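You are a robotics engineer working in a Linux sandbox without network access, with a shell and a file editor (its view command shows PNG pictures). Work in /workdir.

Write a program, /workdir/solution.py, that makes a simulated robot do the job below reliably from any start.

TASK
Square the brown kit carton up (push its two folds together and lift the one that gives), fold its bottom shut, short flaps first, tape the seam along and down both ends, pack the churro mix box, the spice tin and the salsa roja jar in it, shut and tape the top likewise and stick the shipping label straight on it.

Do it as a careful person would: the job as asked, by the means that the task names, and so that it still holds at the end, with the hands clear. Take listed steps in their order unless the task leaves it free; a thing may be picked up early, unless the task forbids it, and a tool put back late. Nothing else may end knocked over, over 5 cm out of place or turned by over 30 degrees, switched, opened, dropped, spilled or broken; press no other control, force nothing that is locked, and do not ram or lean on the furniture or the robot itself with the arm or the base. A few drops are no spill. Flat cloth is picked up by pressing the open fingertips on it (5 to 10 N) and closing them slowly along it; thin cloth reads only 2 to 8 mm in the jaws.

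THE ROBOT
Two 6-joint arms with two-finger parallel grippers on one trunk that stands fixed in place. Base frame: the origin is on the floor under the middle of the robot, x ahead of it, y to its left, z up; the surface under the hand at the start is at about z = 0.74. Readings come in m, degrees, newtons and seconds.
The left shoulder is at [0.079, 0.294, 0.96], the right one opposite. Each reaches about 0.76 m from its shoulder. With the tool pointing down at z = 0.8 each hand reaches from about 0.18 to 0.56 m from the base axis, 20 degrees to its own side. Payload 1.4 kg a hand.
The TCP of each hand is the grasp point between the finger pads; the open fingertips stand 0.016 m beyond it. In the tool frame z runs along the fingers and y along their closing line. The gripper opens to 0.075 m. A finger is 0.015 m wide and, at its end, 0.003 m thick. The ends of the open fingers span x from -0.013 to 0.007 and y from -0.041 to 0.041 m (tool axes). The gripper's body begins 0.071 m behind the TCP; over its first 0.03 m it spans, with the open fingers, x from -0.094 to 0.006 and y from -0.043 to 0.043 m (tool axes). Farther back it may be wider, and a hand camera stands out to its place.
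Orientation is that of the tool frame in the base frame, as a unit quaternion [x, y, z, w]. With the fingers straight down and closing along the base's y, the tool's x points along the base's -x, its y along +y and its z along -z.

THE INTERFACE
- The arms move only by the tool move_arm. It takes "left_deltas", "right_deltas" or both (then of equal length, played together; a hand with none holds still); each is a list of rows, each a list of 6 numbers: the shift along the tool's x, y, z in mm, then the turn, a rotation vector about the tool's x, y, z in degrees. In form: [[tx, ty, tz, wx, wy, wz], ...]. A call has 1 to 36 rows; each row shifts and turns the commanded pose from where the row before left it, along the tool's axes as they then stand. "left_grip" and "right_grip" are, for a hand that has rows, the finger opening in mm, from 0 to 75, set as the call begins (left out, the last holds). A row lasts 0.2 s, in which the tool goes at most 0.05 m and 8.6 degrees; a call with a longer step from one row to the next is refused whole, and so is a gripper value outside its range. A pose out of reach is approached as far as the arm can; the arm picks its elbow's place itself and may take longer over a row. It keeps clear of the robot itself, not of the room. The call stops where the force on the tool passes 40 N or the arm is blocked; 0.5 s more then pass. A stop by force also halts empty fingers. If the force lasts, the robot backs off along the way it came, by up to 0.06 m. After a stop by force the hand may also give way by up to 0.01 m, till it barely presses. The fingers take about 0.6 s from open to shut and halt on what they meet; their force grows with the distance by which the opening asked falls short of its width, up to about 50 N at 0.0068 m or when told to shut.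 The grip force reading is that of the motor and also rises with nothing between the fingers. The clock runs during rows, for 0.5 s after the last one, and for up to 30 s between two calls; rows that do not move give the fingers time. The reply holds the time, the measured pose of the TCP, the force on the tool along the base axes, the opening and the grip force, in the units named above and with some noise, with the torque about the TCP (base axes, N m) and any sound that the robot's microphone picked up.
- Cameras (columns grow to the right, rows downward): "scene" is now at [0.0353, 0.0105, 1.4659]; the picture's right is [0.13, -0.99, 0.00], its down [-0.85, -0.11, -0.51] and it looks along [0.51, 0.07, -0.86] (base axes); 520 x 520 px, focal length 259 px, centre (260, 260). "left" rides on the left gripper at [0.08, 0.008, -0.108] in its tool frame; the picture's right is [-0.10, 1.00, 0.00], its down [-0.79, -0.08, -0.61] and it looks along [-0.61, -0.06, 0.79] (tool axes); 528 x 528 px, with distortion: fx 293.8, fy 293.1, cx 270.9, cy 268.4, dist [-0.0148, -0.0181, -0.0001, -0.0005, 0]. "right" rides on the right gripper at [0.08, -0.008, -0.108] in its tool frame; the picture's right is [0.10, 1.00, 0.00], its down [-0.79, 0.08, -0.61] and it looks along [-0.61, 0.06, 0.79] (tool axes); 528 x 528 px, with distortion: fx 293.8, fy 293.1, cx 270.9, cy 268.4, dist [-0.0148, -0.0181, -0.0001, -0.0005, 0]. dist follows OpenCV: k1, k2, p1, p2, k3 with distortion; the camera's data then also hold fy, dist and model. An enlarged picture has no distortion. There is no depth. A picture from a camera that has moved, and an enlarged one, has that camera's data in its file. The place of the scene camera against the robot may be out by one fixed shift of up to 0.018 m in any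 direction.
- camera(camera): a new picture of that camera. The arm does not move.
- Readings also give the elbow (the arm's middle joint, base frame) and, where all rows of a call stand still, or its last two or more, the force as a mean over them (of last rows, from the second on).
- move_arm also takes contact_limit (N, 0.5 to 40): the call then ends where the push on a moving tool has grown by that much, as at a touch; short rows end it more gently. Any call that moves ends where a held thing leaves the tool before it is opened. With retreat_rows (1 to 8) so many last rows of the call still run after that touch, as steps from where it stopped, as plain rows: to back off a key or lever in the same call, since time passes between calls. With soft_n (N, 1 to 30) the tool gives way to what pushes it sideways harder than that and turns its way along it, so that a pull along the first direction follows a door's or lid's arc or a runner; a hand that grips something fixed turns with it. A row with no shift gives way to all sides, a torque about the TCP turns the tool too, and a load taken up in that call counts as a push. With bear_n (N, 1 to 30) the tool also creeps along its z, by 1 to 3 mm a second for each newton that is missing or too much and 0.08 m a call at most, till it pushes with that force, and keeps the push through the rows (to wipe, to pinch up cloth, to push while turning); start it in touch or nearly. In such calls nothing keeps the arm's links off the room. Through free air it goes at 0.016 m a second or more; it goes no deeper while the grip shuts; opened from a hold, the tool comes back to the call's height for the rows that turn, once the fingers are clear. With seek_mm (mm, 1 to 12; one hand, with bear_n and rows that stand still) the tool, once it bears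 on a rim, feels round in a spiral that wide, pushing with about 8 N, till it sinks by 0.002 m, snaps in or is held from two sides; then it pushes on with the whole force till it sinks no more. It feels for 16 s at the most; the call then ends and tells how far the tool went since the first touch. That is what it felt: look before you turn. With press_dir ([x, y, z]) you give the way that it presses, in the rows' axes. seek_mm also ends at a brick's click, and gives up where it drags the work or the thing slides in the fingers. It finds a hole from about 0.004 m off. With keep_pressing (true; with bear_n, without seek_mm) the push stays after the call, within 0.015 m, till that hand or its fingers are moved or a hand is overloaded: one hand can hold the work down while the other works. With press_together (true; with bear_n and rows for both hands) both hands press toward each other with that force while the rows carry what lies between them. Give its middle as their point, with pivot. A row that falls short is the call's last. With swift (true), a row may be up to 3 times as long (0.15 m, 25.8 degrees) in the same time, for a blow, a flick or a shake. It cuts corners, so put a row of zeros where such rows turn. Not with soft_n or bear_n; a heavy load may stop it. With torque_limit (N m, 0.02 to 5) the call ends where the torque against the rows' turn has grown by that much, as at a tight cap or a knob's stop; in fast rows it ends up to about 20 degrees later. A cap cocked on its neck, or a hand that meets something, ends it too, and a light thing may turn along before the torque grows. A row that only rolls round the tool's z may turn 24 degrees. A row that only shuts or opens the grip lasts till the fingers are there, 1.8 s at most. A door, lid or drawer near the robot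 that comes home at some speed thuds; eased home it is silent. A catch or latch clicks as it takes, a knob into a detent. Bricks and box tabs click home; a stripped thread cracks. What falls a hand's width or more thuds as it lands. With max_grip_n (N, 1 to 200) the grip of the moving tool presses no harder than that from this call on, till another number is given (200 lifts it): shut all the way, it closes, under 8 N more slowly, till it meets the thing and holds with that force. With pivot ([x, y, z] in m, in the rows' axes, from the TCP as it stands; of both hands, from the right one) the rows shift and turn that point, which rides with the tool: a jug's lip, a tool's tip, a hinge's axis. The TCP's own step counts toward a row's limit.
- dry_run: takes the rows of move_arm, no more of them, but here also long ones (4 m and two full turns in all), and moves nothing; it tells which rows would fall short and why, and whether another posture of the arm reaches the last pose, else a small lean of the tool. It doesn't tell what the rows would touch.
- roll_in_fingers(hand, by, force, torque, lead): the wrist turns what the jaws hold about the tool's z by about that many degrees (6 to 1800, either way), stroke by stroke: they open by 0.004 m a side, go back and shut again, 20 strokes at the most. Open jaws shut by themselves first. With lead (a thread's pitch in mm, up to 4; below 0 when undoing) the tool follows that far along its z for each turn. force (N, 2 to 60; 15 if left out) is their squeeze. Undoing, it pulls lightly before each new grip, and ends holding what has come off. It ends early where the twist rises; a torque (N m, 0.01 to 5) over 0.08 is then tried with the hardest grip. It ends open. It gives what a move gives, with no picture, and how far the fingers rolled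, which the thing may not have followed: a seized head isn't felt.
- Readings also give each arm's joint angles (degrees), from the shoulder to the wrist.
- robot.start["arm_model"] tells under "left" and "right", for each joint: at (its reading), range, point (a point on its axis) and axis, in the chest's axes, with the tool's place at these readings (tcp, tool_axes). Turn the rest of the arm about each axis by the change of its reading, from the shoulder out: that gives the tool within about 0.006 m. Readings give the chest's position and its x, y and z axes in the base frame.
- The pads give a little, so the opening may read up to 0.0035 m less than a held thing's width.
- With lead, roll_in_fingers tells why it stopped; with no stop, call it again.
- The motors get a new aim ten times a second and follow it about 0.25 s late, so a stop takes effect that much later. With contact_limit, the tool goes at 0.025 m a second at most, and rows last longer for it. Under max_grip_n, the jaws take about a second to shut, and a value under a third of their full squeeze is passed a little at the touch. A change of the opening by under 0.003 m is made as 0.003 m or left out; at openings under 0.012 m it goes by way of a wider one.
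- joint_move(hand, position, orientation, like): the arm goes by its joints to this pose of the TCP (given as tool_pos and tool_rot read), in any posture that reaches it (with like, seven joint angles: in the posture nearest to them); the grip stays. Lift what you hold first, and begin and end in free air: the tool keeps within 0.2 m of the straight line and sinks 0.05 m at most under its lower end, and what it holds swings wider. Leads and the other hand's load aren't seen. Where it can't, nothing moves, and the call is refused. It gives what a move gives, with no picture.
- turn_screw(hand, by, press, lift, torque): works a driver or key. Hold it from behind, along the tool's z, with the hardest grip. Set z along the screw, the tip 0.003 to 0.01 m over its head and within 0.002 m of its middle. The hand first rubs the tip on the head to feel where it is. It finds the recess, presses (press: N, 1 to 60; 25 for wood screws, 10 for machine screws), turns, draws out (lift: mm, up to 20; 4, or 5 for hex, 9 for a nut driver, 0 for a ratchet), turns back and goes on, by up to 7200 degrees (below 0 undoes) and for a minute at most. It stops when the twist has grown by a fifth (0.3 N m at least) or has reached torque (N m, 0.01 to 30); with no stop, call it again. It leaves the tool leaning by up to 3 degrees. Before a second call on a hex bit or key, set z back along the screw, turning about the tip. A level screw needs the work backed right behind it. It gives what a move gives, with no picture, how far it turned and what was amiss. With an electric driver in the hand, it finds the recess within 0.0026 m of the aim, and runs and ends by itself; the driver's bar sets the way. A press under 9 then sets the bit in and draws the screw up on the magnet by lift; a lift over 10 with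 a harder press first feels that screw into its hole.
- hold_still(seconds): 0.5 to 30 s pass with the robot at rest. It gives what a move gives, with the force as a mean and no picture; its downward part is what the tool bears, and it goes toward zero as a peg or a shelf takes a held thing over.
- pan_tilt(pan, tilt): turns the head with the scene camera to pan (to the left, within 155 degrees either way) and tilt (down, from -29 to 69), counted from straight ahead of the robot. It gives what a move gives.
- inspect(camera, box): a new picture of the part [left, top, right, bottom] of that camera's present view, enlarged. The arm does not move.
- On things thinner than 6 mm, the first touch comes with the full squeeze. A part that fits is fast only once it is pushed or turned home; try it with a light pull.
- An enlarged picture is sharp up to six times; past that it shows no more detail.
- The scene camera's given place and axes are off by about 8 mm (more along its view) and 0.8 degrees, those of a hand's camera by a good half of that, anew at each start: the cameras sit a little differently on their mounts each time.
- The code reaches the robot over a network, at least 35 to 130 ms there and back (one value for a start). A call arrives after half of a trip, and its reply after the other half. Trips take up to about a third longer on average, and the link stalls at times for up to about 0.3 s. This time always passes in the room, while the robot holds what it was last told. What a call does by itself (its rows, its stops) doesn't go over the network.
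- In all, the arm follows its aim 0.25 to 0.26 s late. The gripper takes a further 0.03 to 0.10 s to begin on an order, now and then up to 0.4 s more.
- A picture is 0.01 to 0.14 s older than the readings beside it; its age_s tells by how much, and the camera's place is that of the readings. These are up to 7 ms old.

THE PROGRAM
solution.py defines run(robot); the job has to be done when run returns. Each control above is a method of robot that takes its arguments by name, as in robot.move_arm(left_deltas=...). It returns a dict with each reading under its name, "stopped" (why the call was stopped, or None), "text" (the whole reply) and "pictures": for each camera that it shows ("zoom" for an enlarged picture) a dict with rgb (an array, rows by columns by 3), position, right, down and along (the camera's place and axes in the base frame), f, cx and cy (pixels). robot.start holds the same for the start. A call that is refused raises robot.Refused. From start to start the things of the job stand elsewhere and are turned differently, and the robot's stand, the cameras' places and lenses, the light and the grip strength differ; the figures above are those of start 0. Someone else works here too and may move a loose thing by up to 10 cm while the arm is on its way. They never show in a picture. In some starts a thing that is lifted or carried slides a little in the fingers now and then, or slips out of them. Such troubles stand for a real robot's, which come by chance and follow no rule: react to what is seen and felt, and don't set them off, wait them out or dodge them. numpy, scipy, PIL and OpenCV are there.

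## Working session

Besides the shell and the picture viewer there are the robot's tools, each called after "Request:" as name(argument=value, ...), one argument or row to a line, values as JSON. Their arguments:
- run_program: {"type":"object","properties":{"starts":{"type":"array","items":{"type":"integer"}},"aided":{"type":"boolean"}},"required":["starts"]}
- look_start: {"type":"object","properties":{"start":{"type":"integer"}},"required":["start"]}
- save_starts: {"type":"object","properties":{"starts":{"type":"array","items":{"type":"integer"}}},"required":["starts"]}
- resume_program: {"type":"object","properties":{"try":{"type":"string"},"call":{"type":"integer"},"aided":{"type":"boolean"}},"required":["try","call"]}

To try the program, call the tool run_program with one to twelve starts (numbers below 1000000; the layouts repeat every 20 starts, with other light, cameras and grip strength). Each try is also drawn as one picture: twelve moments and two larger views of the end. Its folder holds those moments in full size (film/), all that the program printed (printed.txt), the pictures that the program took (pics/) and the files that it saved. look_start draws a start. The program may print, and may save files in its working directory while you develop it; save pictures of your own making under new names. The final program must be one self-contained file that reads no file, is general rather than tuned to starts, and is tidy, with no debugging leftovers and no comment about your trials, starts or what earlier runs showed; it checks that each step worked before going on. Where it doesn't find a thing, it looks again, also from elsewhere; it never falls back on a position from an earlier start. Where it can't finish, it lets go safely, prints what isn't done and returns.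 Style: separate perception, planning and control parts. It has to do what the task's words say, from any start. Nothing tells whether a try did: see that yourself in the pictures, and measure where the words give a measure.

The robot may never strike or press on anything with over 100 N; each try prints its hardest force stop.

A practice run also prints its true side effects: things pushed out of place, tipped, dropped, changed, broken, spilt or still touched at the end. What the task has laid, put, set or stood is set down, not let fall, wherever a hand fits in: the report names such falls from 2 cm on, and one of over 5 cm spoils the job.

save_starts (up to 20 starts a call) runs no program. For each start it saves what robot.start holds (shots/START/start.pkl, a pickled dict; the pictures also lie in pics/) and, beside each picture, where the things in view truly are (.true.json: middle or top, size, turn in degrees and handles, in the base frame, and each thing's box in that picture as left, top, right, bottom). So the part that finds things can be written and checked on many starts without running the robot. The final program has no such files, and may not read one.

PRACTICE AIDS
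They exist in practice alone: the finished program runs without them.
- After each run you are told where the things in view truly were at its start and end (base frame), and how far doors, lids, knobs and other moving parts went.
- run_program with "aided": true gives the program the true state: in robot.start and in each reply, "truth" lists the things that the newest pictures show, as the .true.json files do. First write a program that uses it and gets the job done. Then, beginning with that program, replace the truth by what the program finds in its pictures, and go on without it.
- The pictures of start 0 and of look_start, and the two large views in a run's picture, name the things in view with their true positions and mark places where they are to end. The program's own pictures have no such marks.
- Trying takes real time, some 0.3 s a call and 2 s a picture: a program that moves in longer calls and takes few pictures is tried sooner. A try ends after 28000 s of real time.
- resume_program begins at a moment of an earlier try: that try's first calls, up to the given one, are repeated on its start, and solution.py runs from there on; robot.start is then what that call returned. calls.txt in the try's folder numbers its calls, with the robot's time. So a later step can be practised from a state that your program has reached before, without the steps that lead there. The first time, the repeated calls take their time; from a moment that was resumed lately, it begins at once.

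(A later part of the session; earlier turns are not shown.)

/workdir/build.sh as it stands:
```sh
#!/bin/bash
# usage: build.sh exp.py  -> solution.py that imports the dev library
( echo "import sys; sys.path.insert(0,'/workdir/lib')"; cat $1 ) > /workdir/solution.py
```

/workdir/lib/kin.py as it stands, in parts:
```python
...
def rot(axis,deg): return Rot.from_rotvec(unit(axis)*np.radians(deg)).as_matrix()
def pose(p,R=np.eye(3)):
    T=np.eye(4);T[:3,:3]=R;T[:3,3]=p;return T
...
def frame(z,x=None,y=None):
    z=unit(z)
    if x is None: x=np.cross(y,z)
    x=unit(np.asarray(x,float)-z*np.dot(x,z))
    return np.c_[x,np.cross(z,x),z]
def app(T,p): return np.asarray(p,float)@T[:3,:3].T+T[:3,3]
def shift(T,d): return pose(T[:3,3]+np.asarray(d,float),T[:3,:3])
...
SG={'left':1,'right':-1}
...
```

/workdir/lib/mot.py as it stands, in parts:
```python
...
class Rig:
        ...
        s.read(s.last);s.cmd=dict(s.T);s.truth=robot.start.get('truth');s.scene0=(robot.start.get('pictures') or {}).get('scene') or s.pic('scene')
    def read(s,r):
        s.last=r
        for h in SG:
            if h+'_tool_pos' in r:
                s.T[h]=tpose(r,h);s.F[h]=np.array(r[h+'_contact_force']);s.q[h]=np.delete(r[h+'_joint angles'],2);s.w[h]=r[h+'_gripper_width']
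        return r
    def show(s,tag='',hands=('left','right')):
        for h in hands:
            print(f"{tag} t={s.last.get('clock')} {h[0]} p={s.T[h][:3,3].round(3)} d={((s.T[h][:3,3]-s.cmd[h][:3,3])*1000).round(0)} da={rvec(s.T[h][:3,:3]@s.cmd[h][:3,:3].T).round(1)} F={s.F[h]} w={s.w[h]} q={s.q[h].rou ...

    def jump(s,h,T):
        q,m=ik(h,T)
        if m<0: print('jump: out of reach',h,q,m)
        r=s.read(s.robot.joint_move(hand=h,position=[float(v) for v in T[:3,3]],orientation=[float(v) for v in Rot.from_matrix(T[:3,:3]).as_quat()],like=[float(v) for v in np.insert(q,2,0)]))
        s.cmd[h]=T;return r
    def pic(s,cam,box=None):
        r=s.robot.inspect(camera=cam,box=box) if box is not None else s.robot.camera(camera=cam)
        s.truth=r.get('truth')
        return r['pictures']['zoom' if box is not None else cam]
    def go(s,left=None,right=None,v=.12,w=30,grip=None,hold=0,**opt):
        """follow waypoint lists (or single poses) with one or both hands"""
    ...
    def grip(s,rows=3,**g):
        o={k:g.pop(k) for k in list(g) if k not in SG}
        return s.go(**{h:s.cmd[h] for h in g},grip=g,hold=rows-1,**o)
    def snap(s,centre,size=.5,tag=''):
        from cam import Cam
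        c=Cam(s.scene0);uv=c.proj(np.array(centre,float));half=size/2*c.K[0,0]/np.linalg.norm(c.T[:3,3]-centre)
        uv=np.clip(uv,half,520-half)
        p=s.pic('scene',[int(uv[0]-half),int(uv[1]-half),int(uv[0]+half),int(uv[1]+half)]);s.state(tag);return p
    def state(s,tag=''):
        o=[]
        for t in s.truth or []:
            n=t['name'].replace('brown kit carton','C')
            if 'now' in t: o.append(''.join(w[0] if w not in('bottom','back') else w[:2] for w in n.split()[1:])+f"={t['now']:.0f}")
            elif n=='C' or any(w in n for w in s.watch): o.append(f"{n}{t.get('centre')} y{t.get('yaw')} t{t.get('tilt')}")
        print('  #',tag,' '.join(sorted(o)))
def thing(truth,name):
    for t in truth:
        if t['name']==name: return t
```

View /workdir/m.png

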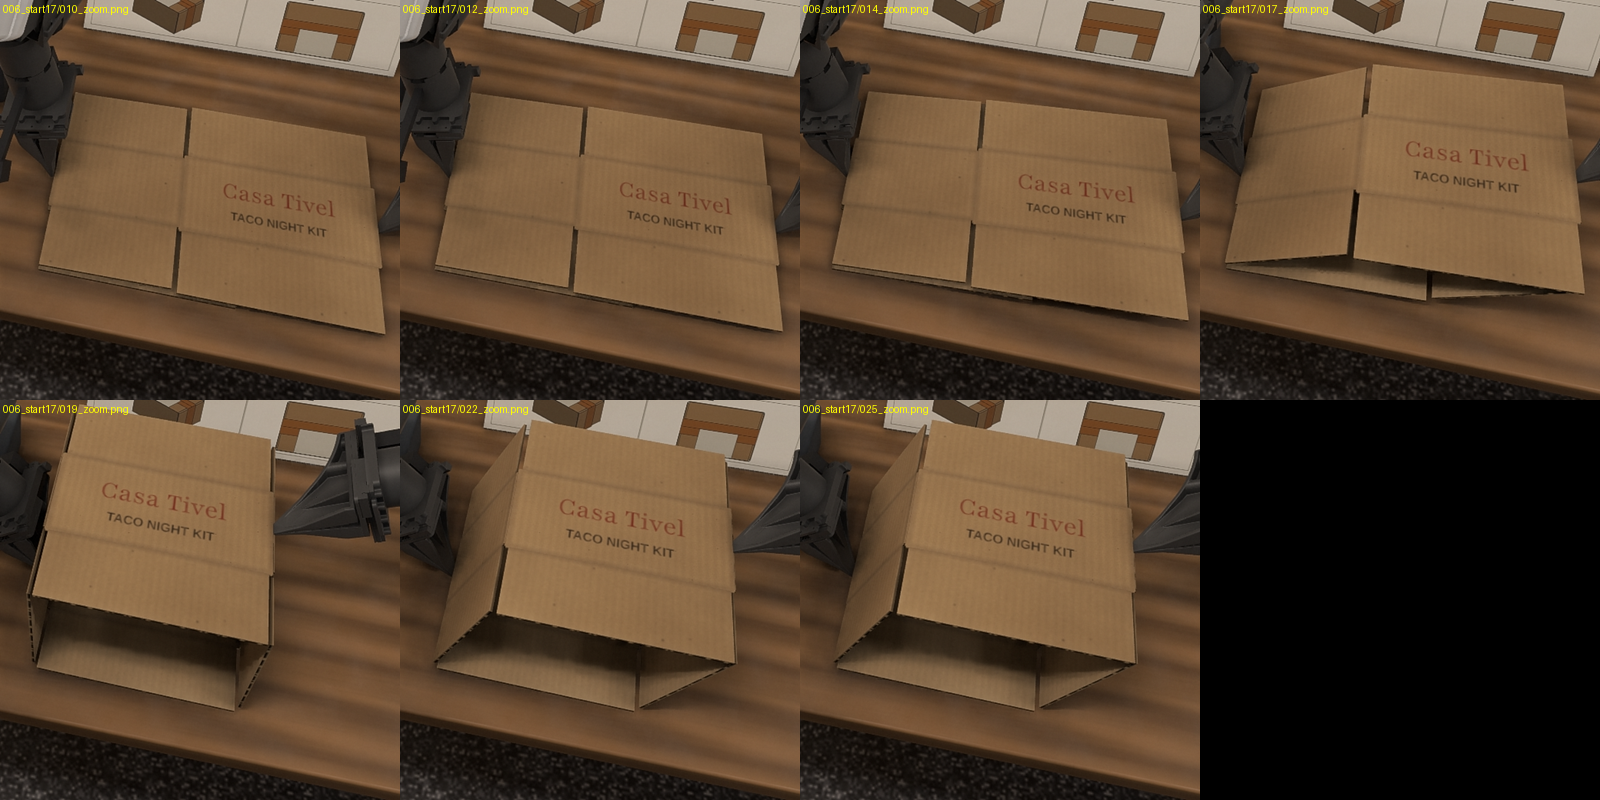

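```bash
cd /workdir; cat > dev/e3.py <<'E'
from mot import *
def run(robot):
    g=Rig(robot)
    e=-Y;a=X;O=np.array([.497,-.03,.74])
    def tip(p,lean,fw=0):
        z=-Z*np.cos(np.radians(lean))+e*np.sin(np.radians(lean));R=rot(e,fw)@frame(z,x=-a)
        return pose(p-R@[-.003,0,.016],R)
    L=lambda s,h,lean=0,d=0,fw=0: tip(O+e*s+Z*h+a*d,lean,fw)
    def at(A,out=0):
        t=np.radians(A);f=np.array([.11+.15*np.cos(t),.15*np.sin(t)]);d=.024
        return L(f[0]-d*np.cos(t)+out,.007+max(0.005,f[1]-d*np.sin(t)),-57)
    for A in (70,55,40):
        g.go(right=at(A,.005),v=.05);g.snap(O,tag=A)
    g.go(right=[at(A) for A in (50,60,70,80,90)],v=.08)
    g.go(left=L(-.112,.001,60,-.03,25));g.show('l',['left'])
    for A in (110,125):
        g.go(right=[at(A-10),at(A)],v=.05);g.show('',['right']);g.snap(O,tag=A)
    for A in (100,85,70):
        g.go(right=at(A,.005),v=.05);g.snap(O,tag=A)
E
./build.sh dev/e3.py
```

```text
(no output)
```

Request:
resume_program(
  try="006_start17",
  call=18,
  aided=true,
)

```text
start 17: the program ran to its end; ended at 40 s after 19 calls; force stops 0; side effects: tk carton right is still touched; picture: runs/007_start17/film.png
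truly, at the start (base frame, m): brown kit carton middle [0.5, -0.03, 0.742], turned -90.0 degrees; churro mix box middle [0.505, 0.356, 0.759], turned 114.0 degrees; brown kit carton inside top [0.455, -0.03, 0.818], turned -90.0 degrees; spice tin middle [0.481, 0.23, 0.756], turned 21.0 degrees; salsa roja jar middle [0.365, 0.351, 0.76], turned 12.0 degrees; shipping label middle [0.615, 0.225, 0.815], turned -90.0 degrees; brown kit carton front bottom flap middle [0.411, -0.03, 0.742], turned to 0.0 degrees (shut 90.0, open 0.0); brown kit carton left bottom flap middle [0.415, 0.005, 0.748], turned to 0.0 degrees (shut 90.0, open 0.0); brown kit carton back bottom flap middle [0.411, -0.18, 0.751], turned to 0.0 degrees (shut 90.0, open 0.0); brown kit carton right bottom flap middle [0.415, -0.215, 0.744], turned to -0.0 degrees (shut 90.0, open 0.0); brown kit carton left wall middle [0.5, 0.005, 0.748], turned to 2.0 degrees (shut 90.0, open 0.0); brown kit carton back wall middle [0.5, -0.18, 0.751], turned to 178.0 degrees (shut 90.0, open 0.0); label feeder middle [0.641, 0.225, 0.777], turned -90.0 degrees; brown kit carton left top flap middle [0.585, 0.005, 0.748], turned to 0.0 degrees (shut 90.0, open 0.0); brown kit carton front top flap middle [0.589, -0.03, 0.742], turned to 0.0 degrees (shut 90.0, open 0.0); brown kit carton back top flap middle [0.589, -0.18, 0.751], turned to 0.0 degrees (shut 90.0, open 0.0)
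truly, at the end (base frame, m): brown kit carton middle [0.489, -0.058, 0.742], turned -90.0 degrees; churro mix box middle [0.505, 0.356, 0.759], turned 114.0 degrees; brown kit carton inside top [0.444, -0.058, 0.819], turned -90.0 degrees; spice tin middle [0.481, 0.23, 0.756], turned 21.0 degrees; salsa roja jar middle [0.365, 0.351, 0.76], turned 12.0 degrees; shipping label middle [0.615, 0.227, 0.815], turned -91.0 degrees; brown kit carton right wall middle [0.488, -0.173, 0.819], turned to 87.4 degrees (shut 90.0, open 0.0); brown kit carton left wall middle [0.49, 0.051, 0.819], turned to 87.4 degrees (shut 90.0, open 0.0); brown kit carton left bottom flap middle [0.405, 0.051, 0.819], turned to -0.0 degrees (shut 90.0, open 0.0); brown kit carton right top flap middle [0.573, -0.173, 0.818], turned to -0.0 degrees (shut 90.0, open 0.0); brown kit carton right bottom flap middle [0.403, -0.173, 0.818], turned to -0.0 degrees (shut 90.0, open 0.0); brown kit carton back wall middle [0.489, -0.064, 0.895], turned to 92.6 degrees (shut 90.0, open 0.0); brown kit carton left top flap middle [0.574, 0.05, 0.819], turned to 0.0 degrees (shut 90.0, open 0.0); brown kit carton back top flap middle [0.578, -0.065, 0.895], turned to 0.0 degrees (shut 90.0, open 0.0); brown kit carton back bottom flap middle [0.4, -0.064, 0.895], turned to 0.0 degrees (shut 90.0, open 0.0); brown kit carton front bottom flap middle [0.4, -0.057, 0.742], turned to 0.6 degrees (shut 90.0, open 0.0)
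truly, parts that move: brown kit carton front bottom flap turns from 90 (shut) to 0 (open) degrees: 0 at the start, 0 to 0.7 on the way, 0.6 at the end; brown kit carton left bottom flap turns from 90 (shut) to 0 (open) degrees: 0 at the start, 0 to 0 on the way, -0 at the end; brown kit carton back bottom flap turns from 90 (shut) to 0 (open) degrees: 0 at the start, 0 to 0 on the way, 0 at the end; brown kit carton right bottom flap turns from 90 (shut) to 0 (open) degrees: -0 at the start, -0 to -0 on the way, -0 at the end; brown kit carton left wall turns from 90 (shut) to 0 (open) degrees: 2 at the start, 2 to 122.6 on the way, 87.4 at the end; brown kit carton back wall turns from 90 (shut) to 0 (open) degrees: 178 at the start, 57.4 to 178 on the way, 92.6 at the end; brown kit carton left top flap turns from 90 (shut) to 0 (open) degrees: 0 at the start, 0 to 0 on the way, 0 at the end; brown kit carton front top flap turns from 90 (shut) to 0 (open) degrees: 0 at the start, 0 to 0 on the way, -0 at the end
  # 70 C[0.497, -0.03, 0.744] y-91.0 t1 batf=0 baw=109 fbof=1 ftf=-0 lbof=-0 ltf=0 lw=71 rbof=-0 rtf=-0 rw=71
  # 55 C[0.497, -0.03, 0.744] y-91.0 t1 babof=-0 batf=0 baw=123 fbof=1 ftf=-0 lbof=-0 ltf=0 lw=57 rbof=-0
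  # 40 C[0.497, -0.03, 0.743] y-91.0 t1 babof=-0 batf=0 baw=141 fbof=1 ftf=-0 lbof=-0 ltf=0 lw=39 rbof=-0
l t=31.3 l p=[0.466 0.096 0.749] d=[ 5. -0.  2.] da=[-0.9  0.5  1.6] F=[ 1.  -1.2 -0.5] w=0.0 q=[  8.  54. 108. -21.  34.  16.]
 t=33.1 r p=[ 0.498 -0.104  0.894] d=[ 4.  6. 20.] da=[ 4.3 -1.8  0.9] F=[5.4 0.7 6.6] w=0.0 q=[ 6. 52. 69. 48. 29. 11.]
  # 110 C[0.496, -0.032, 0.742] y-90.0 t0 babof=0 batf=0 baw=69 fbof=1 lbof=-0 ltf=0 lw=111 rbof=-0 rtf=-0 rw=111
 t=34.8 r p=[ 0.497 -0.078  0.882] d=[ 3.  3. 23.] da=[ 3.9 -1.5  1. ] F=[-1.3 -0.8  6.1] w=0.0 q=[ 9. 53. 71. 41. 30. 16.]
  # 125 C[0.496, -0.035, 0.743] y-91.0 t1 babof=0 batf=0 baw=57 fbof=1 lbof=-0 ltf=0 lw=123 rbof=-0 rtf=-0 rw=123
  # 100 C[0.489, -0.058, 0.742] y-90.0 t0 babof=0 batf=0 baw=67 fbof=1 lbof=-0 ltf=0 lw=113 rbof=-0 rtf=-0 rw=113
  # 85 C[0.489, -0.058, 0.742] y-90.0 t0 babof=0 batf=0 baw=80 fbof=1 lbof=-0 ltf=0 lw=100 rbof=-0 rtf=-0 rw=100
  # 70 C[0.489, -0.058, 0.742] y-90.0 t0 babof=0 batf=0 baw=93 fbof=1 lbof=-0 ltf=0 lw=87 rbof=-0 rtf=-0 rw=87
```

```bash
cd /workdir; cat runs/007_start17/calls.txt | tail -5; cat > dev/e3.py <<'E'
from mot import *
def run(robot):
    g=Rig(robot)
    e=-Y;a=X;O=np.array([.489,-.058,.74])
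    def tip(p,lean,fw=0):
        z=-Z*np.cos(np.radians(lean))+e*np.sin(np.radians(lean));R=rot(e,fw)@frame(z,x=-a)
        return pose(p-R@[-.003,0,.016],R)
    L=lambda s,h,lean=0,d=0,fw=0: tip(O+e*s+Z*h+a*d,lean,fw)
    def at(A,out=0):
        t=np.radians(A);f=np.array([.11+.15*np.cos(t),.15*np.sin(t)]);d=.024
        return L(f[0]-d*np.cos(t)+out,.007+max(0.005,f[1]-d*np.sin(t)),-57)
    for A in (65,50,35,20):
        g.go(right=[at(A+7,.005),at(A,.005)],v=.05);g.snap(O,tag=A);g.show('',['right'])
E
./build.sh dev/e3.py
```

```text
33 36.8 s inspect
34 38.1 s move_arm
35 38.2 s inspect
36 39.6 s move_arm
37 39.7 s inspect
```

Request:
resume_program(
  try="007_start17",
  call=37,
  aided=true,
)

```text
start 17: the program ran to its end; ended at 47 s after 9 calls; force stops 0; side effects: tk carton is still touched; tk gun is still touched; picture: runs/008_start17/film.png
truly, at the start (base frame, m): brown kit carton middle [0.5, -0.03, 0.742], turned -90.0 degrees; churro mix box middle [0.505, 0.356, 0.759], turned 114.0 degrees; brown kit carton inside top [0.455, -0.03, 0.818], turned -90.0 degrees; spice tin middle [0.481, 0.23, 0.756], turned 21.0 degrees; salsa roja jar middle [0.365, 0.351, 0.76], turned 12.0 degrees; shipping label middle [0.615, 0.225, 0.815], turned -90.0 degrees; brown kit carton front bottom flap middle [0.411, -0.03, 0.742], turned to 0.0 degrees (shut 90.0, open 0.0); brown kit carton left bottom flap middle [0.415, 0.005, 0.748], turned to 0.0 degrees (shut 90.0, open 0.0); brown kit carton back bottom flap middle [0.411, -0.18, 0.751], turned to 0.0 degrees (shut 90.0, open 0.0); brown kit carton right bottom flap middle [0.415, -0.215, 0.744], turned to -0.0 degrees (shut 90.0, open 0.0); brown kit carton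 left wall middle [0.5, 0.005, 0.748], turned to 2.0 degrees (shut 90.0, open 0.0); brown kit carton back wall middle [0.5, -0.18, 0.751], turned to 178.0 degrees (shut 90.0, open 0.0); label feeder middle [0.641, 0.225, 0.777], turned -90.0 degrees; brown kit carton left top flap middle [0.585, 0.005, 0.748], turned to 0.0 degrees (shut 90.0, open 0.0); brown kit carton front top flap middle [0.589, -0.03, 0.742], turned to 0.0 degrees (shut 90.0, open 0.0); brown kit carton back top flap middle [0.589, -0.18, 0.751], turned to 0.0 degrees (shut 90.0, open 0.0)
truly, at the end (base frame, m): brown kit carton middle [0.484, -0.022, 0.746], turned -88.0 degrees; churro mix box middle [0.505, 0.356, 0.759], turned 114.0 degrees; brown kit carton inside top [0.44, -0.026, 0.823], turned -88.0 degrees; spice tin middle [0.481, 0.23, 0.756], turned 21.0 degrees; salsa roja jar middle [0.365, 0.351, 0.76], turned 12.0 degrees; shipping label middle [0.615, 0.227, 0.815], turned -91.0 degrees; brown kit carton left wall middle [0.483, 0.029, 0.798], turned to 38.4 degrees (shut 90.0, open 0.0); brown kit carton left bottom flap middle [0.398, 0.026, 0.798], turned to -0.0 degrees (shut 90.0, open 0.0); brown kit carton right wall middle [0.489, -0.194, 0.786], turned to 38.4 degrees (shut 90.0, open 0.0); red tape gun middle [0.529, -0.44, 0.769], turned 10.0 degrees; brown kit carton left top flap middle [0.568, 0.031, 0.798], turned to 0.0 degrees (shut 90.0, open 0.0); brown kit carton front bottom flap middle [0.396, -0.024, 0.747], turned to 0.6 degrees (shut 90.0, open 0.0); brown kit carton right top flap middle [0.574, -0.191, 0.786], turned to -0.0 degrees (shut 90.0, open 0.0); brown kit carton right bottom flap middle [0.404, -0.196, 0.786], turned to -0.0 degrees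 (shut 90.0, open 0.0); brown kit carton back wall middle [0.488, -0.143, 0.838], turned to 141.6 degrees (shut 90.0, open 0.0); brown kit carton back top flap middle [0.577, -0.14, 0.838], turned to 0.0 degrees (shut 90.0, open 0.0)
truly, parts that move: brown kit carton front bottom flap turns from 90 (shut) to 0 (open) degrees: 0 at the start, 0 to 0.7 on the way, 0.6 at the end; brown kit carton left bottom flap turns from 90 (shut) to 0 (open) degrees: 0 at the start, 0 to 0 on the way, -0 at the end; brown kit carton back bottom flap turns from 90 (shut) to 0 (open) degrees: 0 at the start, 0 to 0 on the way, 0 at the end; brown kit carton right bottom flap turns from 90 (shut) to 0 (open) degrees: -0 at the start, -0 to -0 on the way, -0 at the end; brown kit carton left wall turns from 90 (shut) to 0 (open) degrees: 2 at the start, 2 to 122.6 on the way, 38.4 at the end; brown kit carton back wall turns from 90 (shut) to 0 (open) degrees: 178 at the start, 57.4 to 178 on the way, 141.6 at the end; brown kit carton left top flap turns from 90 (shut) to 0 (open) degrees: 0 at the start, 0 to 0 on the way, 0 at the end; brown kit carton front top flap turns from 90 (shut) to 0 (open) degrees: 0 at the start, 0 to 0 on the way, -0 at the end
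  # 65 C[0.486, -0.022, 0.744] y-89.0 t1 babof=0 batf=0 baw=137 fbof=1 lbof=-0 ltf=0 lw=43 rbof=-0 rtf=-0 rw=43
 t=41.9 r p=[ 0.49  -0.255  0.854] d=[  4. -15. -15.] da=[-3.5 -1.  -0.4] F=[ 0.7 -4.7  4.8] w=0.0 q=[-11.  61.  56.  75.  38. -17.]
  # 50 C[0.484, -0.022, 0.746] y-88.0 t2 batf=0 baw=142 fbof=1 ftf=-0 lbof=-0 ltf=0 lw=38 rbof=-0 rtf=-0 rw=38
 t=43.4 r p=[ 0.492 -0.281  0.823] d=[  7. -14. -29.] da=[-5.4 -2.3  1.8] F=[-1.   0.6 -0.5] w=0.0 q=[-13.  68.  50.  78.  40. -23.]
  # 35 C[0.484, -0.022, 0.746] y-88.0 t2 baw=142 fbof=1 ftf=-0 lbof=-0 ltf=0 lw=38 rbof=-0 rtf=-0 rw=38
 t=44.9 r p=[ 0.494 -0.305  0.8  ] d=[  8. -16. -28.] da=[-5.5 -2.4  1.6] F=[-7.7  3.9  2.1] w=0.0 q=[-16.  74.  43.  82.  41. -27.]
  # 20 C[0.484, -0.022, 0.746] y-88.0 t2 baw=142 fbof=1 ftf=-0 lbof=-0 ltf=0 lw=38 rbof=-0 rtf=-0 rw=38
 t=46.5 r p=[ 0.497 -0.321  0.781] d=[ 11. -16. -18.] da=[-5.3 -2.5  1.7] F=[-4.9  2.3  2.8] w=0.0 q=[-17.  82.  32.  87.  42. -30.]
```

```bash
cd /workdir; python3 - <<'E'
s=open('lib/mot.py').read()
s=s.replace("    def read(s,r):","""        s.mem={};s.restore()
    def restore(s):
        import glob
        if not s.last.get('clock'): return
        for f in sorted(glob.glob('/workdir/runs/*/state.pkl'))[::-1][:60]:
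            if os.path.abspath(f)==os.path.abspath('state.pkl'): continue
            best=None
            with open(f,'rb') as fh:
                while True:
                    try: d=pickle.load(fh)
                    except EOFError: break
                    if d['clock']<=s.last['clock']+1e-6: best=d
            if best and s.last['clock']-best['clock']<35 and all(np.abs(best['T'][h]-s.T[h]).max()<.002 for h in SG):
                s.cmd=best['cmd'];s.mem=best['mem'];print('restored',f,best['clock']);return
        print('NOT restored')
    def save(s):
        with open('state.pkl','ab') as fh: pickle.dump(dict(clock=s.last['clock'],T=s.T,cmd=s.cmd,mem=s.mem),fh)
    def read(s,r):""")
s=s.replace("        s.cmd[h]=T;return r","        s.cmd[h]=T;s.save();return r")
s=s.replace("""                break
        return r""","""                s.save();break
            s.save()
        return r""")
open('lib/mot.py','w').write(s)
E
cat > dev/e3.py <<'E'
from mot import *
def run(robot):
    g=Rig(robot)
    c=thing(g.truth,'brown kit carton');yaw=np.radians(c['yaw']);e=np.array([np.cos(yaw),np.sin(yaw),0]);a=np.cross(Z,e)
    O=np.array(c['centre']);O[2]=.74
    def tip(p,lean,fw=0):
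        z=-Z*np.cos(np.radians(lean))+e*np.sin(np.radians(lean));R=rot(e,fw)@frame(z,x=-a)
        return pose(p-R@[-.003,0,.016],R)
    L=lambda s,h,lean=0,d=0,fw=0: tip(O+e*s+Z*h+a*d,lean,fw)
    r=g.go(left=L(-.13,.12,15,0,20),right=L(.28,.12,-35),grip=dict(left=0,right=0))
    g.go(left=L(-.13,.025,15,0,20),right=L(.28,.025,-35))
    g.go(left=L(-.13,-.015,15,0,20),right=L(.28,-.015,-35),v=.04)
    hl=app(g.T['left'],[-.003,0,.016])[2]-.74;hr=app(g.T['right'],[-.003,0,.016])[2]-.74;print(hl,hr)
    g.go(left=L(-.112,hl-.003,15,0,20),right=L(.262,hr-.003,-35),v=.03)
    def at(A,out=0):
        t=np.radians(A);f=np.array([.11+.15*np.cos(t),.15*np.sin(t)]);d=.004+.02*min(1,A/30);sl=.07*np.clip((A-50)/70,0,1)
        lean=np.interp(A,[0,90,120,170],[-35,-55,-45,-10]);pen=np.interp(A,[0,30,90,170],[.006,.008,.004,0])-out
        return L(-.111+sl,hl-.003,15+min(A,125)*.36,0,20),L(f[0]-pen*max(np.sin(t),.8*(A<90))-d*np.cos(t)*min(1,A/60)+sl,hr+max(-.003,f[1]-d*np.sin(t)*(A>30)-d*(A<=30)+pen*np.cos(t)*(A>90)),lean)
    A0=0
    for A in [30,60,90,125]:
        P=[at(x) for x in np.linspace(A0,A,6)];A0=A
        g.go(left=[p[0] for p in P],right=[p[1] for p in P],v=.05);g.snap(O,tag=A)
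        if A==90:
            for k in range(3):
                r=g.read(robot.hold_still(seconds=.5+10*(k>0)));print(r['right_mean force'],r['right_tool_pos'])
    g.go(right=at(135)[1],v=.05)
    g.go(left=[shift(g.cmd['left'],-e*.10-a*.05),shift(g.cmd['left'],-e*.13+Z*.12-a*.1)],v=.1);g.snap(O,tag='left off')
    for A in [150,165,178]:
        g.go(right=[at(A-7)[1],at(A)[1]],v=.05);g.show('',['right']);g.snap(O,tag=A)
    for A in [150,120,90,70,50]:
        g.go(right=[at(A+15,.01)[1],at(A,.015)[1]],v=.05);g.snap(O,tag=A)
E
./build.sh dev/e3.py
```

```text
(no output)
```

Request:
run_program(
  starts=[17],
  aided=true,
)

```text
start 17: the program ran to its end; ended at 60 s after 34 calls; force stops 1, the hardest at 40 N; side effects: none; picture: runs/009_start17/film.png
truly, at the start (base frame, m): brown kit carton middle [0.5, -0.03, 0.742], turned -90.0 degrees; churro mix box middle [0.505, 0.356, 0.759], turned 114.0 degrees; brown kit carton inside top [0.455, -0.03, 0.818], turned -90.0 degrees; spice tin middle [0.481, 0.23, 0.756], turned 21.0 degrees; salsa roja jar middle [0.365, 0.351, 0.76], turned 12.0 degrees; shipping label middle [0.615, 0.225, 0.815], turned -90.0 degrees; brown kit carton front bottom flap middle [0.411, -0.03, 0.742], turned to 0.0 degrees (shut 90.0, open 0.0); brown kit carton left bottom flap middle [0.415, 0.005, 0.748], turned to 0.0 degrees (shut 90.0, open 0.0); brown kit carton back bottom flap middle [0.411, -0.18, 0.751], turned to 0.0 degrees (shut 90.0, open 0.0); brown kit carton right bottom flap middle [0.415, -0.215, 0.744], turned to -0.0 degrees (shut 90.0, open 0.0); brown kit carton left wall middle [0.5, 0.005, 0.748], turned to 2.0 degrees (shut 90.0, open 0.0); brown kit carton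 back wall middle [0.5, -0.18, 0.751], turned to 178.0 degrees (shut 90.0, open 0.0); label feeder middle [0.641, 0.225, 0.777], turned -90.0 degrees; brown kit carton left top flap middle [0.585, 0.005, 0.748], turned to 0.0 degrees (shut 90.0, open 0.0); brown kit carton front top flap middle [0.589, -0.03, 0.742], turned to 0.0 degrees (shut 90.0, open 0.0); brown kit carton back top flap middle [0.589, -0.18, 0.751], turned to 0.0 degrees (shut 90.0, open 0.0)
truly, at the end (base frame, m): brown kit carton middle [0.488, 0.121, 0.742], turned -90.0 degrees; churro mix box middle [0.505, 0.356, 0.759], turned 114.0 degrees; brown kit carton inside top [0.444, 0.121, 0.819], turned -90.0 degrees; spice tin middle [0.454, 0.276, 0.756], turned 9.0 degrees; salsa roja jar middle [0.365, 0.351, 0.76], turned 12.0 degrees; shipping label middle [0.633, 0.299, 0.815], turned -131.0 degrees; brown kit carton left bottom flap middle [0.403, 0.156, 0.748], turned to 0.2 degrees (shut 90.0, open 0.0); brown kit carton front bottom flap middle [0.4, 0.121, 0.742], turned to -0.0 degrees (shut 90.0, open 0.0); brown kit carton left wall middle [0.488, 0.156, 0.748], turned to 2.0 degrees (shut 90.0, open 0.0); brown kit carton right wall middle [0.488, -0.064, 0.744], turned to 2.0 degrees (shut 90.0, open 0.0); brown kit carton left top flap middle [0.573, 0.156, 0.748], turned to -0.2 degrees (shut 90.0, open 0.0); brown kit carton back bottom flap middle [0.4, -0.029, 0.751], turned to 0.3 degrees (shut 90.0, open 0.0); brown kit carton right top flap middle [0.573, -0.064, 0.744], turned to 0.2 degrees (shut 90.0, open 0.0); brown kit carton front top flap middle [0.577, 0.121, 0.742], turned to 0.5 degrees (shut 90.0, open 0.0); red tape gun middle [0.53, -0.444, 0.769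], turned 9.0 degrees; brown kit carton right bottom flap middle [0.403, -0.064, 0.744], turned to 0.0 degrees (shut 90.0, open 0.0)
truly, parts that move: brown kit carton front bottom flap turns from 90 (shut) to 0 (open) degrees: 0 at the start, 0 to 0 on the way, -0 at the end; brown kit carton left bottom flap turns from 90 (shut) to 0 (open) degrees: 0 at the start, 0 to 0.2 on the way, 0.2 at the end; brown kit carton back bottom flap turns from 90 (shut) to 0 (open) degrees: 0 at the start, 0 to 0.3 on the way, 0.3 at the end; brown kit carton right bottom flap turns from 90 (shut) to 0 (open) degrees: -0 at the start, -0 to -0 on the way, 0 at the end; brown kit carton left wall turns from 90 (shut) to 0 (open) degrees: 2 at the start, 2 to 4.5 on the way, 2 at the end; brown kit carton back wall turns from 90 (shut) to 0 (open) degrees: 178 at the start, 175.5 to 178 on the way, 178 at the end; brown kit carton left top flap turns from 90 (shut) to 0 (open) degrees: 0 at the start, -1 to 1.5 on the way, -0.2 at the end; brown kit carton front top flap turns from 90 (shut) to 0 (open) degrees: 0 at the start, -1.2 to 1.6 on the way, 0.5 at the end
0.0012541664042640122 0.006839437520613334
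  # 30 C[0.501, -0.021, 0.755] y-90.0 t7 babof=0 batf=0 baw=178 fbof=-0 ftf=-0 lbof=0 ltf=0 lw=2 rbof=-0
  # 60 C[0.504, -0.006, 0.772] y-89.0 t16 babof=0 batf=0 baw=178 fbof=-0 ftf=-0 lbof=0 ltf=0 lw=2 rbof=-0
   STOP stopped in row 5 (left hand): the force on the tool passed its limit at 40 
  # 90 C[0.5, -0.013, 0.786] y-88.0 t24 babof=0 batf=0 baw=178 fbof=-0 ftf=-0 lbof=0 ltf=0 lw=2 rbof=-0
[-1.22, 0.01, -0.26] [0.5052, -0.2406, 0.8687]
[-0.76, 0.13, -0.34] [0.5052, -0.2407, 0.8687]
[-0.66, 0.03, -0.32] [0.5053, -0.2408, 0.8687]
  # 125 C[0.501, -0.016, 0.808] y-88.0 t37 babof=0 batf=-0 baw=178 fbof=-0 ftf=-0 lbof=0 ltf=0 lw=2 rbof=-0
  # left off C[0.492, 0.068, 0.797] y-88.0 t30 babof=0 batf=-0 baw=178 fbof=-0 lbof=0 ltf=2 lw=2 rbof=-0 rtf=0 rw=2
 t=48.0 r p=[ 0.494 -0.159  0.846] d=[ -3. -52.  23.] da=[-3.6  1.7 -1.9] F=[-12.5 -16.3   8.9] w=0.0 q=[10. 54. 58. 65. 70. 12.]
  # 150 C[0.491, 0.067, 0.791] y-89.0 t26 babof=0 batf=-0 baw=178 fbof=-0 lbof=0 ltf=0 lw=2 rbof=-0 rtf=0 rw=2
 t=49.5 r p=[ 0.494 -0.128  0.806] d=[ -3. -36.  11.] da=[-4.   2.3 -1.6] F=[ 2.9 -7.   3.3] w=0.0 q=[16. 62. 51. 66. 80. 18.]
  # 165 C[0.491, 0.126, 0.78] y-89.0 t18 babof=0 batf=-0 baw=178 fbof=-0 ftf=1 lbof=0 ltf=-0 lw=2 rbof=-0
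 t=51.0 r p=[ 0.488 -0.141  0.777] d=[ -9. -54.  10.] da=[-7.1  4.4 -1.7] F=[ -2.6 -11.9   3.4] w=0.0 q=[17. 67. 48. 68. 86. 19.]
  # 178 C[0.49, 0.125, 0.772] y-90.0 t13 babof=0 batf=-0 baw=176 fbof=-0 ftf=2 lbof=0 ltf=-1 lw=4 rbof=-0
  # 150 C[0.489, 0.127, 0.776] y-90.0 t18 babof=0 batf=-0 baw=176 fbof=-0 lbof=0 ltf=0 lw=4 rbof=-0 rtf=0 rw=4
  # 120 C[0.488, 0.121, 0.742] y-90.0 t0 babof=0 batf=0 baw=178 fbof=-0 ftf=0 lbof=0 ltf=-0 lw=2 rbof=0
  # 90 C[0.488, 0.121, 0.742] y-90.0 t0 babof=0 batf=0 baw=178 fbof=-0 ftf=0 lbof=0 ltf=-0 lw=2 rbof=0
  # 70 C[0.488, 0.121, 0.742] y-90.0 t0 babof=0 batf=0 baw=178 fbof=-0 ftf=0 lbof=0 ltf=-0 lw=2 rbof=0
  # 50 C[0.488, 0.121, 0.742] y-90.0 t0 babof=0 batf=0 baw=178 fbof=-0 ftf=0 lbof=0 ltf=-0 lw=2 rbof=0
```

```bash
cd /workdir
cat > dev/e4.py <<'E'
from mot import *
def run(robot):
    g=Rig(robot)
    def geo():
        c=thing(g.truth,'brown kit carton');yaw=np.radians(c['yaw']);e=np.array([np.cos(yaw),np.sin(yaw),0]);a=np.cross(Z,e)
        O=np.array(c['centre']);O[2]=.74;return O,e,a
    O,e,a=geo()
    def L(s,h,lean=0,d=0,fw=0):
        z=-Z*np.cos(np.radians(lean))+e*np.sin(np.radians(lean));R=rot(e,fw)@frame(z,x=-a)
        return pose(O+e*s+Z*h+a*d-R@[-.003,0,.016],R)
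    th=lambda h: app(g.T[h],[-.003,0,.016])[2]-.74
    r=g.go(left=L(-.13,.12,15,-.02),right=L(.28,.12,-35,-.02),grip=dict(left=0,right=0))
    for ll,lr in [(15,-35),(40,-35)]:
      g.go(left=[L(-.13,.025,ll,-.02),L(-.13,-.012,ll,-.02)],right=[L(.28,.025,lr,-.02),L(.28,-.008,lr,-.02)],v=.06)
      hl,hr=th('left'),th('right');print('lean',ll,lr,hl,hr)
      for dr in (-.002,.002,.005,.008):
        g.go(left=[L(-.13,hl+.02,ll,-.02),L(-.125,hl-.004,ll,-.02),L(-.112,hl-.004,ll,-.02)],right=[L(.28,hr+.02,lr,-.02),L(.275,hr+dr-.002,lr,-.02),L(.262,hr+dr-.002,lr,-.02)],v=.06)
        g.go(left=L(-.102,hl-.004,ll,-.02),right=L(.248,hr+dr-.002,lr,-.02),v=.03);a1=(th('left')-hl)*1000,(th('right')-hr)*1000,g.F['right'][1]
        g.go(left=L(-.102,hl-.004,ll,-.02),right=L(.246,hr+dr+.03,lr,-.02),v=.03);g.pic('scene')
        w=[t['now'] for t in g.truth if t['name'].endswith('left wall')]
        print(f'dr={dr} heights {a1[0]:.1f} {a1[1]:.1f} F {a1[2]} lifted {(th("right")-hr)*1000:.0f} F {g.F["right"][1]} wall',w,'tilt',thing(g.truth,'brown kit carton')['tilt'])
        g.go(left=[g.cmd['left'],L(-.13,hl+.002,ll,-.02)],right=[L(.256,hr+dr,lr,-.02),L(.28,hr+dr,lr,-.02)],v=.05);g.pic('scene');O,e,a=geo()
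E
./build.sh dev/e4.py
```

```text
(no output)
```

Request:
run_program(
  starts=[17],
  aided=true,
)

```text
start 17: the program ran to its end; ended at 68 s after 51 calls; force stops 0; side effects: tk label is still touched; picture: runs/010_start17/film.png
truly, at the start (base frame, m): brown kit carton middle [0.5, -0.03, 0.742], turned -90.0 degrees; churro mix box middle [0.505, 0.356, 0.759], turned 114.0 degrees; brown kit carton inside top [0.455, -0.03, 0.818], turned -90.0 degrees; spice tin middle [0.481, 0.23, 0.756], turned 21.0 degrees; salsa roja jar middle [0.365, 0.351, 0.76], turned 12.0 degrees; shipping label middle [0.615, 0.225, 0.815], turned -90.0 degrees; brown kit carton front bottom flap middle [0.411, -0.03, 0.742], turned to 0.0 degrees (shut 90.0, open 0.0); brown kit carton left bottom flap middle [0.415, 0.005, 0.748], turned to 0.0 degrees (shut 90.0, open 0.0); brown kit carton back bottom flap middle [0.411, -0.18, 0.751], turned to 0.0 degrees (shut 90.0, open 0.0); brown kit carton right bottom flap middle [0.415, -0.215, 0.744], turned to -0.0 degrees (shut 90.0, open 0.0); brown kit carton left wall middle [0.5, 0.005, 0.748], turned to 2.0 degrees (shut 90.0, open 0.0); brown kit carton back wall middle [0.5, -0.18, 0.751], turned to 178.0 degrees (shut 90.0, open 0.0); label feeder middle [0.641, 0.225, 0.777], turned -90.0 degrees; brown kit carton left top flap middle [0.585, 0.005, 0.748], turned to 0.0 degrees (shut 90.0, open 0.0); brown kit carton front top flap middle [0.589, -0.03, 0.742], turned to 0.0 degrees (shut 90.0, open 0.0); brown kit carton back top flap middle [0.589, -0.18, 0.751], turned to 0.0 degrees (shut 90.0, open 0.0)
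truly, at the end (base frame, m): brown kit carton middle [0.507, 0.025, 0.742], turned -92.0 degrees; churro mix box middle [0.505, 0.356, 0.759], turned 114.0 degrees; brown kit carton inside top [0.463, 0.026, 0.818], turned -92.0 degrees; spice tin middle [0.481, 0.23, 0.756], turned 21.0 degrees; salsa roja jar middle [0.365, 0.351, 0.76], turned 12.0 degrees; shipping label middle [0.616, 0.249, 0.815], turned -111.0 degrees; brown kit carton left wall middle [0.509, 0.06, 0.748], turned to 2.0 degrees (shut 90.0, open 0.0); brown kit carton right wall middle [0.499, -0.161, 0.744], turned to 2.0 degrees (shut 90.0, open 0.0); brown kit carton left bottom flap middle [0.424, 0.063, 0.748], turned to 0.0 degrees (shut 90.0, open 0.0); brown kit carton right bottom flap middle [0.415, -0.157, 0.744], turned to -0.0 degrees (shut 90.0, open 0.0); brown kit carton left top flap middle [0.594, 0.056, 0.748], turned to 0.0 degrees (shut 90.0, open 0.0); brown kit carton back wall middle [0.501, -0.125, 0.751], turned to 178.0 degrees (shut 90.0, open 0.0); brown kit carton front bottom flap middle [0.419, 0.028, 0.742], turned to 0.0 degrees (shut 90.0, open 0.0); brown kit carton back bottom flap middle [0.412, -0.121, 0.751], turned to 0.1 degrees (shut 90.0, open 0.0); label feeder middle [0.641, 0.225, 0.777], turned -90.0 degrees; brown kit carton front top flap middle [0.596, 0.021, 0.742], turned to 0.0 degrees (shut 90.0, open 0.0)
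truly, parts that move: brown kit carton front bottom flap turns from 90 (shut) to 0 (open) degrees: 0 at the start, 0 to 0 on the way, 0 at the end; brown kit carton left bottom flap turns from 90 (shut) to 0 (open) degrees: 0 at the start, 0 to 0 on the way, 0 at the end; brown kit carton back bottom flap turns from 90 (shut) to 0 (open) degrees: 0 at the start, 0 to 0.1 on the way, 0.1 at the end; brown kit carton right bottom flap turns from 90 (shut) to 0 (open) degrees: -0 at the start, -0 to -0 on the way, -0 at the end; brown kit carton left wall turns from 90 (shut) to 0 (open) degrees: 2 at the start, 2 to 2 on the way, 2 at the end; brown kit carton back wall turns from 90 (shut) to 0 (open) degrees: 178 at the start, 178 to 178 on the way, 178 at the end; brown kit carton left top flap turns from 90 (shut) to 0 (open) degrees: 0 at the start, 0 to 0 on the way, 0 at the end; brown kit carton front top flap turns from 90 (shut) to 0 (open) degrees: 0 at the start, 0 to 0 on the way, 0 at the end
lean 15 -35 -0.000542379122734471 0.00754128229603801
dr=-0.002 heights 0.9 -5.0 F -4.9 lifted 22 F -2.1 wall [2.0] tilt 4
dr=0.002 heights 0.3 -3.8 F -1.9 lifted 26 F -1.5 wall [2.0] tilt 5
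dr=0.005 heights 0.6 -0.9 F -2.9 lifted 28 F -2.6 wall [2.0] tilt 4
dr=0.008 heights 0.8 3.1 F -1.2 lifted 34 F -1.2 wall [2.0] tilt 0
lean 40 -35 0.020233861643072282 0.0012850155322224888
dr=-0.002 heights -3.5 0.8 F -4.1 lifted 23 F -0.3 wall [2.0] tilt 0
dr=0.002 heights -2.9 0.8 F -4.0 lifted 26 F -0.5 wall [2.0] tilt 0
dr=0.005 heights 14.2 0.7 F -1.7 lifted 31 F 0.1 wall [2.0] tilt 0
dr=0.008 heights 14.8 3.2 F -0.9 lifted 35 F -1.5 wall [2.0] tilt 0
```

```bash
cd /workdir
cat > dev/e5.py <<'E'
from mot import *
def down(p,yaw,fw=0):
    d=rot(Z,yaw)@X;return pose(p,rot(np.cross(d,Z),fw)@frame(-Z,x=-d))
def run(robot):
    g=Rig(robot);g.watch=['tape','tin']
    # hand pictures
    TR=pose([.40,-.03,1.0],frame(X,x=Y))
    for R,name in [(frame(X,x=Y),'a'),(frame(X,x=-Z),'b')]:
        g.jump('right',pose([.47,-.16,1.0],R))
        for w in (75,0):
            g.grip(right=w);p=g.snap([.40,-.16,1.0],.32);pickle.dump((p,g.T['right']),open(f'hand_{name}{w}.pkl','wb'))
    g.jump('right',down([.36,-.42,.95],0));g.grip(right=60);g.pic('scene')
    t=thing(g.truth,'spice tin');p=np.array(t['centre']);T=down(p+[0,0,.005],t['yaw'])
    g.go(left=[shift(T,[0,0,.1]),T]);g.grip(left=0,max_grip_n=12,rows=6);g.show('tin',['left'])
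    T2=down([.40,.42,.763],-20);g.go(left=[shift(T,[0,0,.1]),shift(T2,[0,0,.1]),T2]);g.grip(left=75);g.go(left=shift(T2,[0,0,.15]))
    t=thing(g.truth,'red tape gun') ; print(t)
    h=np.array([.439,-.473,.769]) if t is None else np.array(t['handles'][0]);u=rot(Z,10)@X
    T=down(h+u*.04-[0,0,.005],10)
    g.go(right=[shift(T,[0,0,.1]),T]);g.show('gun',['right']);g.grip(right=0,rows=6);print(g.last['right_grasp_force'])
    g.go(right=shift(T,[0,0,.08]),v=.05,hold=3);g.show('lift',['right']);print(g.last['right_mean force'],g.last['right_moment']);g.snap(h,.5,'lifted');g.pic('right')
    T2=down(h+u*.04+[-.02,-.12,-.005],0);g.go(right=shift(T2,[0,0,.08]));g.snap(h,.5,'moved');g.go(right=T2,v=.05);g.grip(right=60);g.go(right=shift(T2,[0,0,.15]));g.snap(h,.5,'down')
    # slide carton
    TL=down([.48,.0,.755],0);TR=down([.48,-.2,.755],0)
    g.go(left=shift(TL,[0,0,.1]),right=shift(TR,[0,0,.1]),grip=dict(left=0,right=0),v=.2)
    g.go(left=[TL,shift(TL,[-.06,0,0]),shift(TL,[-.06,0,.1])],right=[TR,shift(TR,[-.06,0,0]),shift(TR,[-.06,0,.1])],v=.06);g.snap([.45,-.1,.75],.7,'slid')
E
./build.sh dev/e5.py
```

```text
(no output)
```

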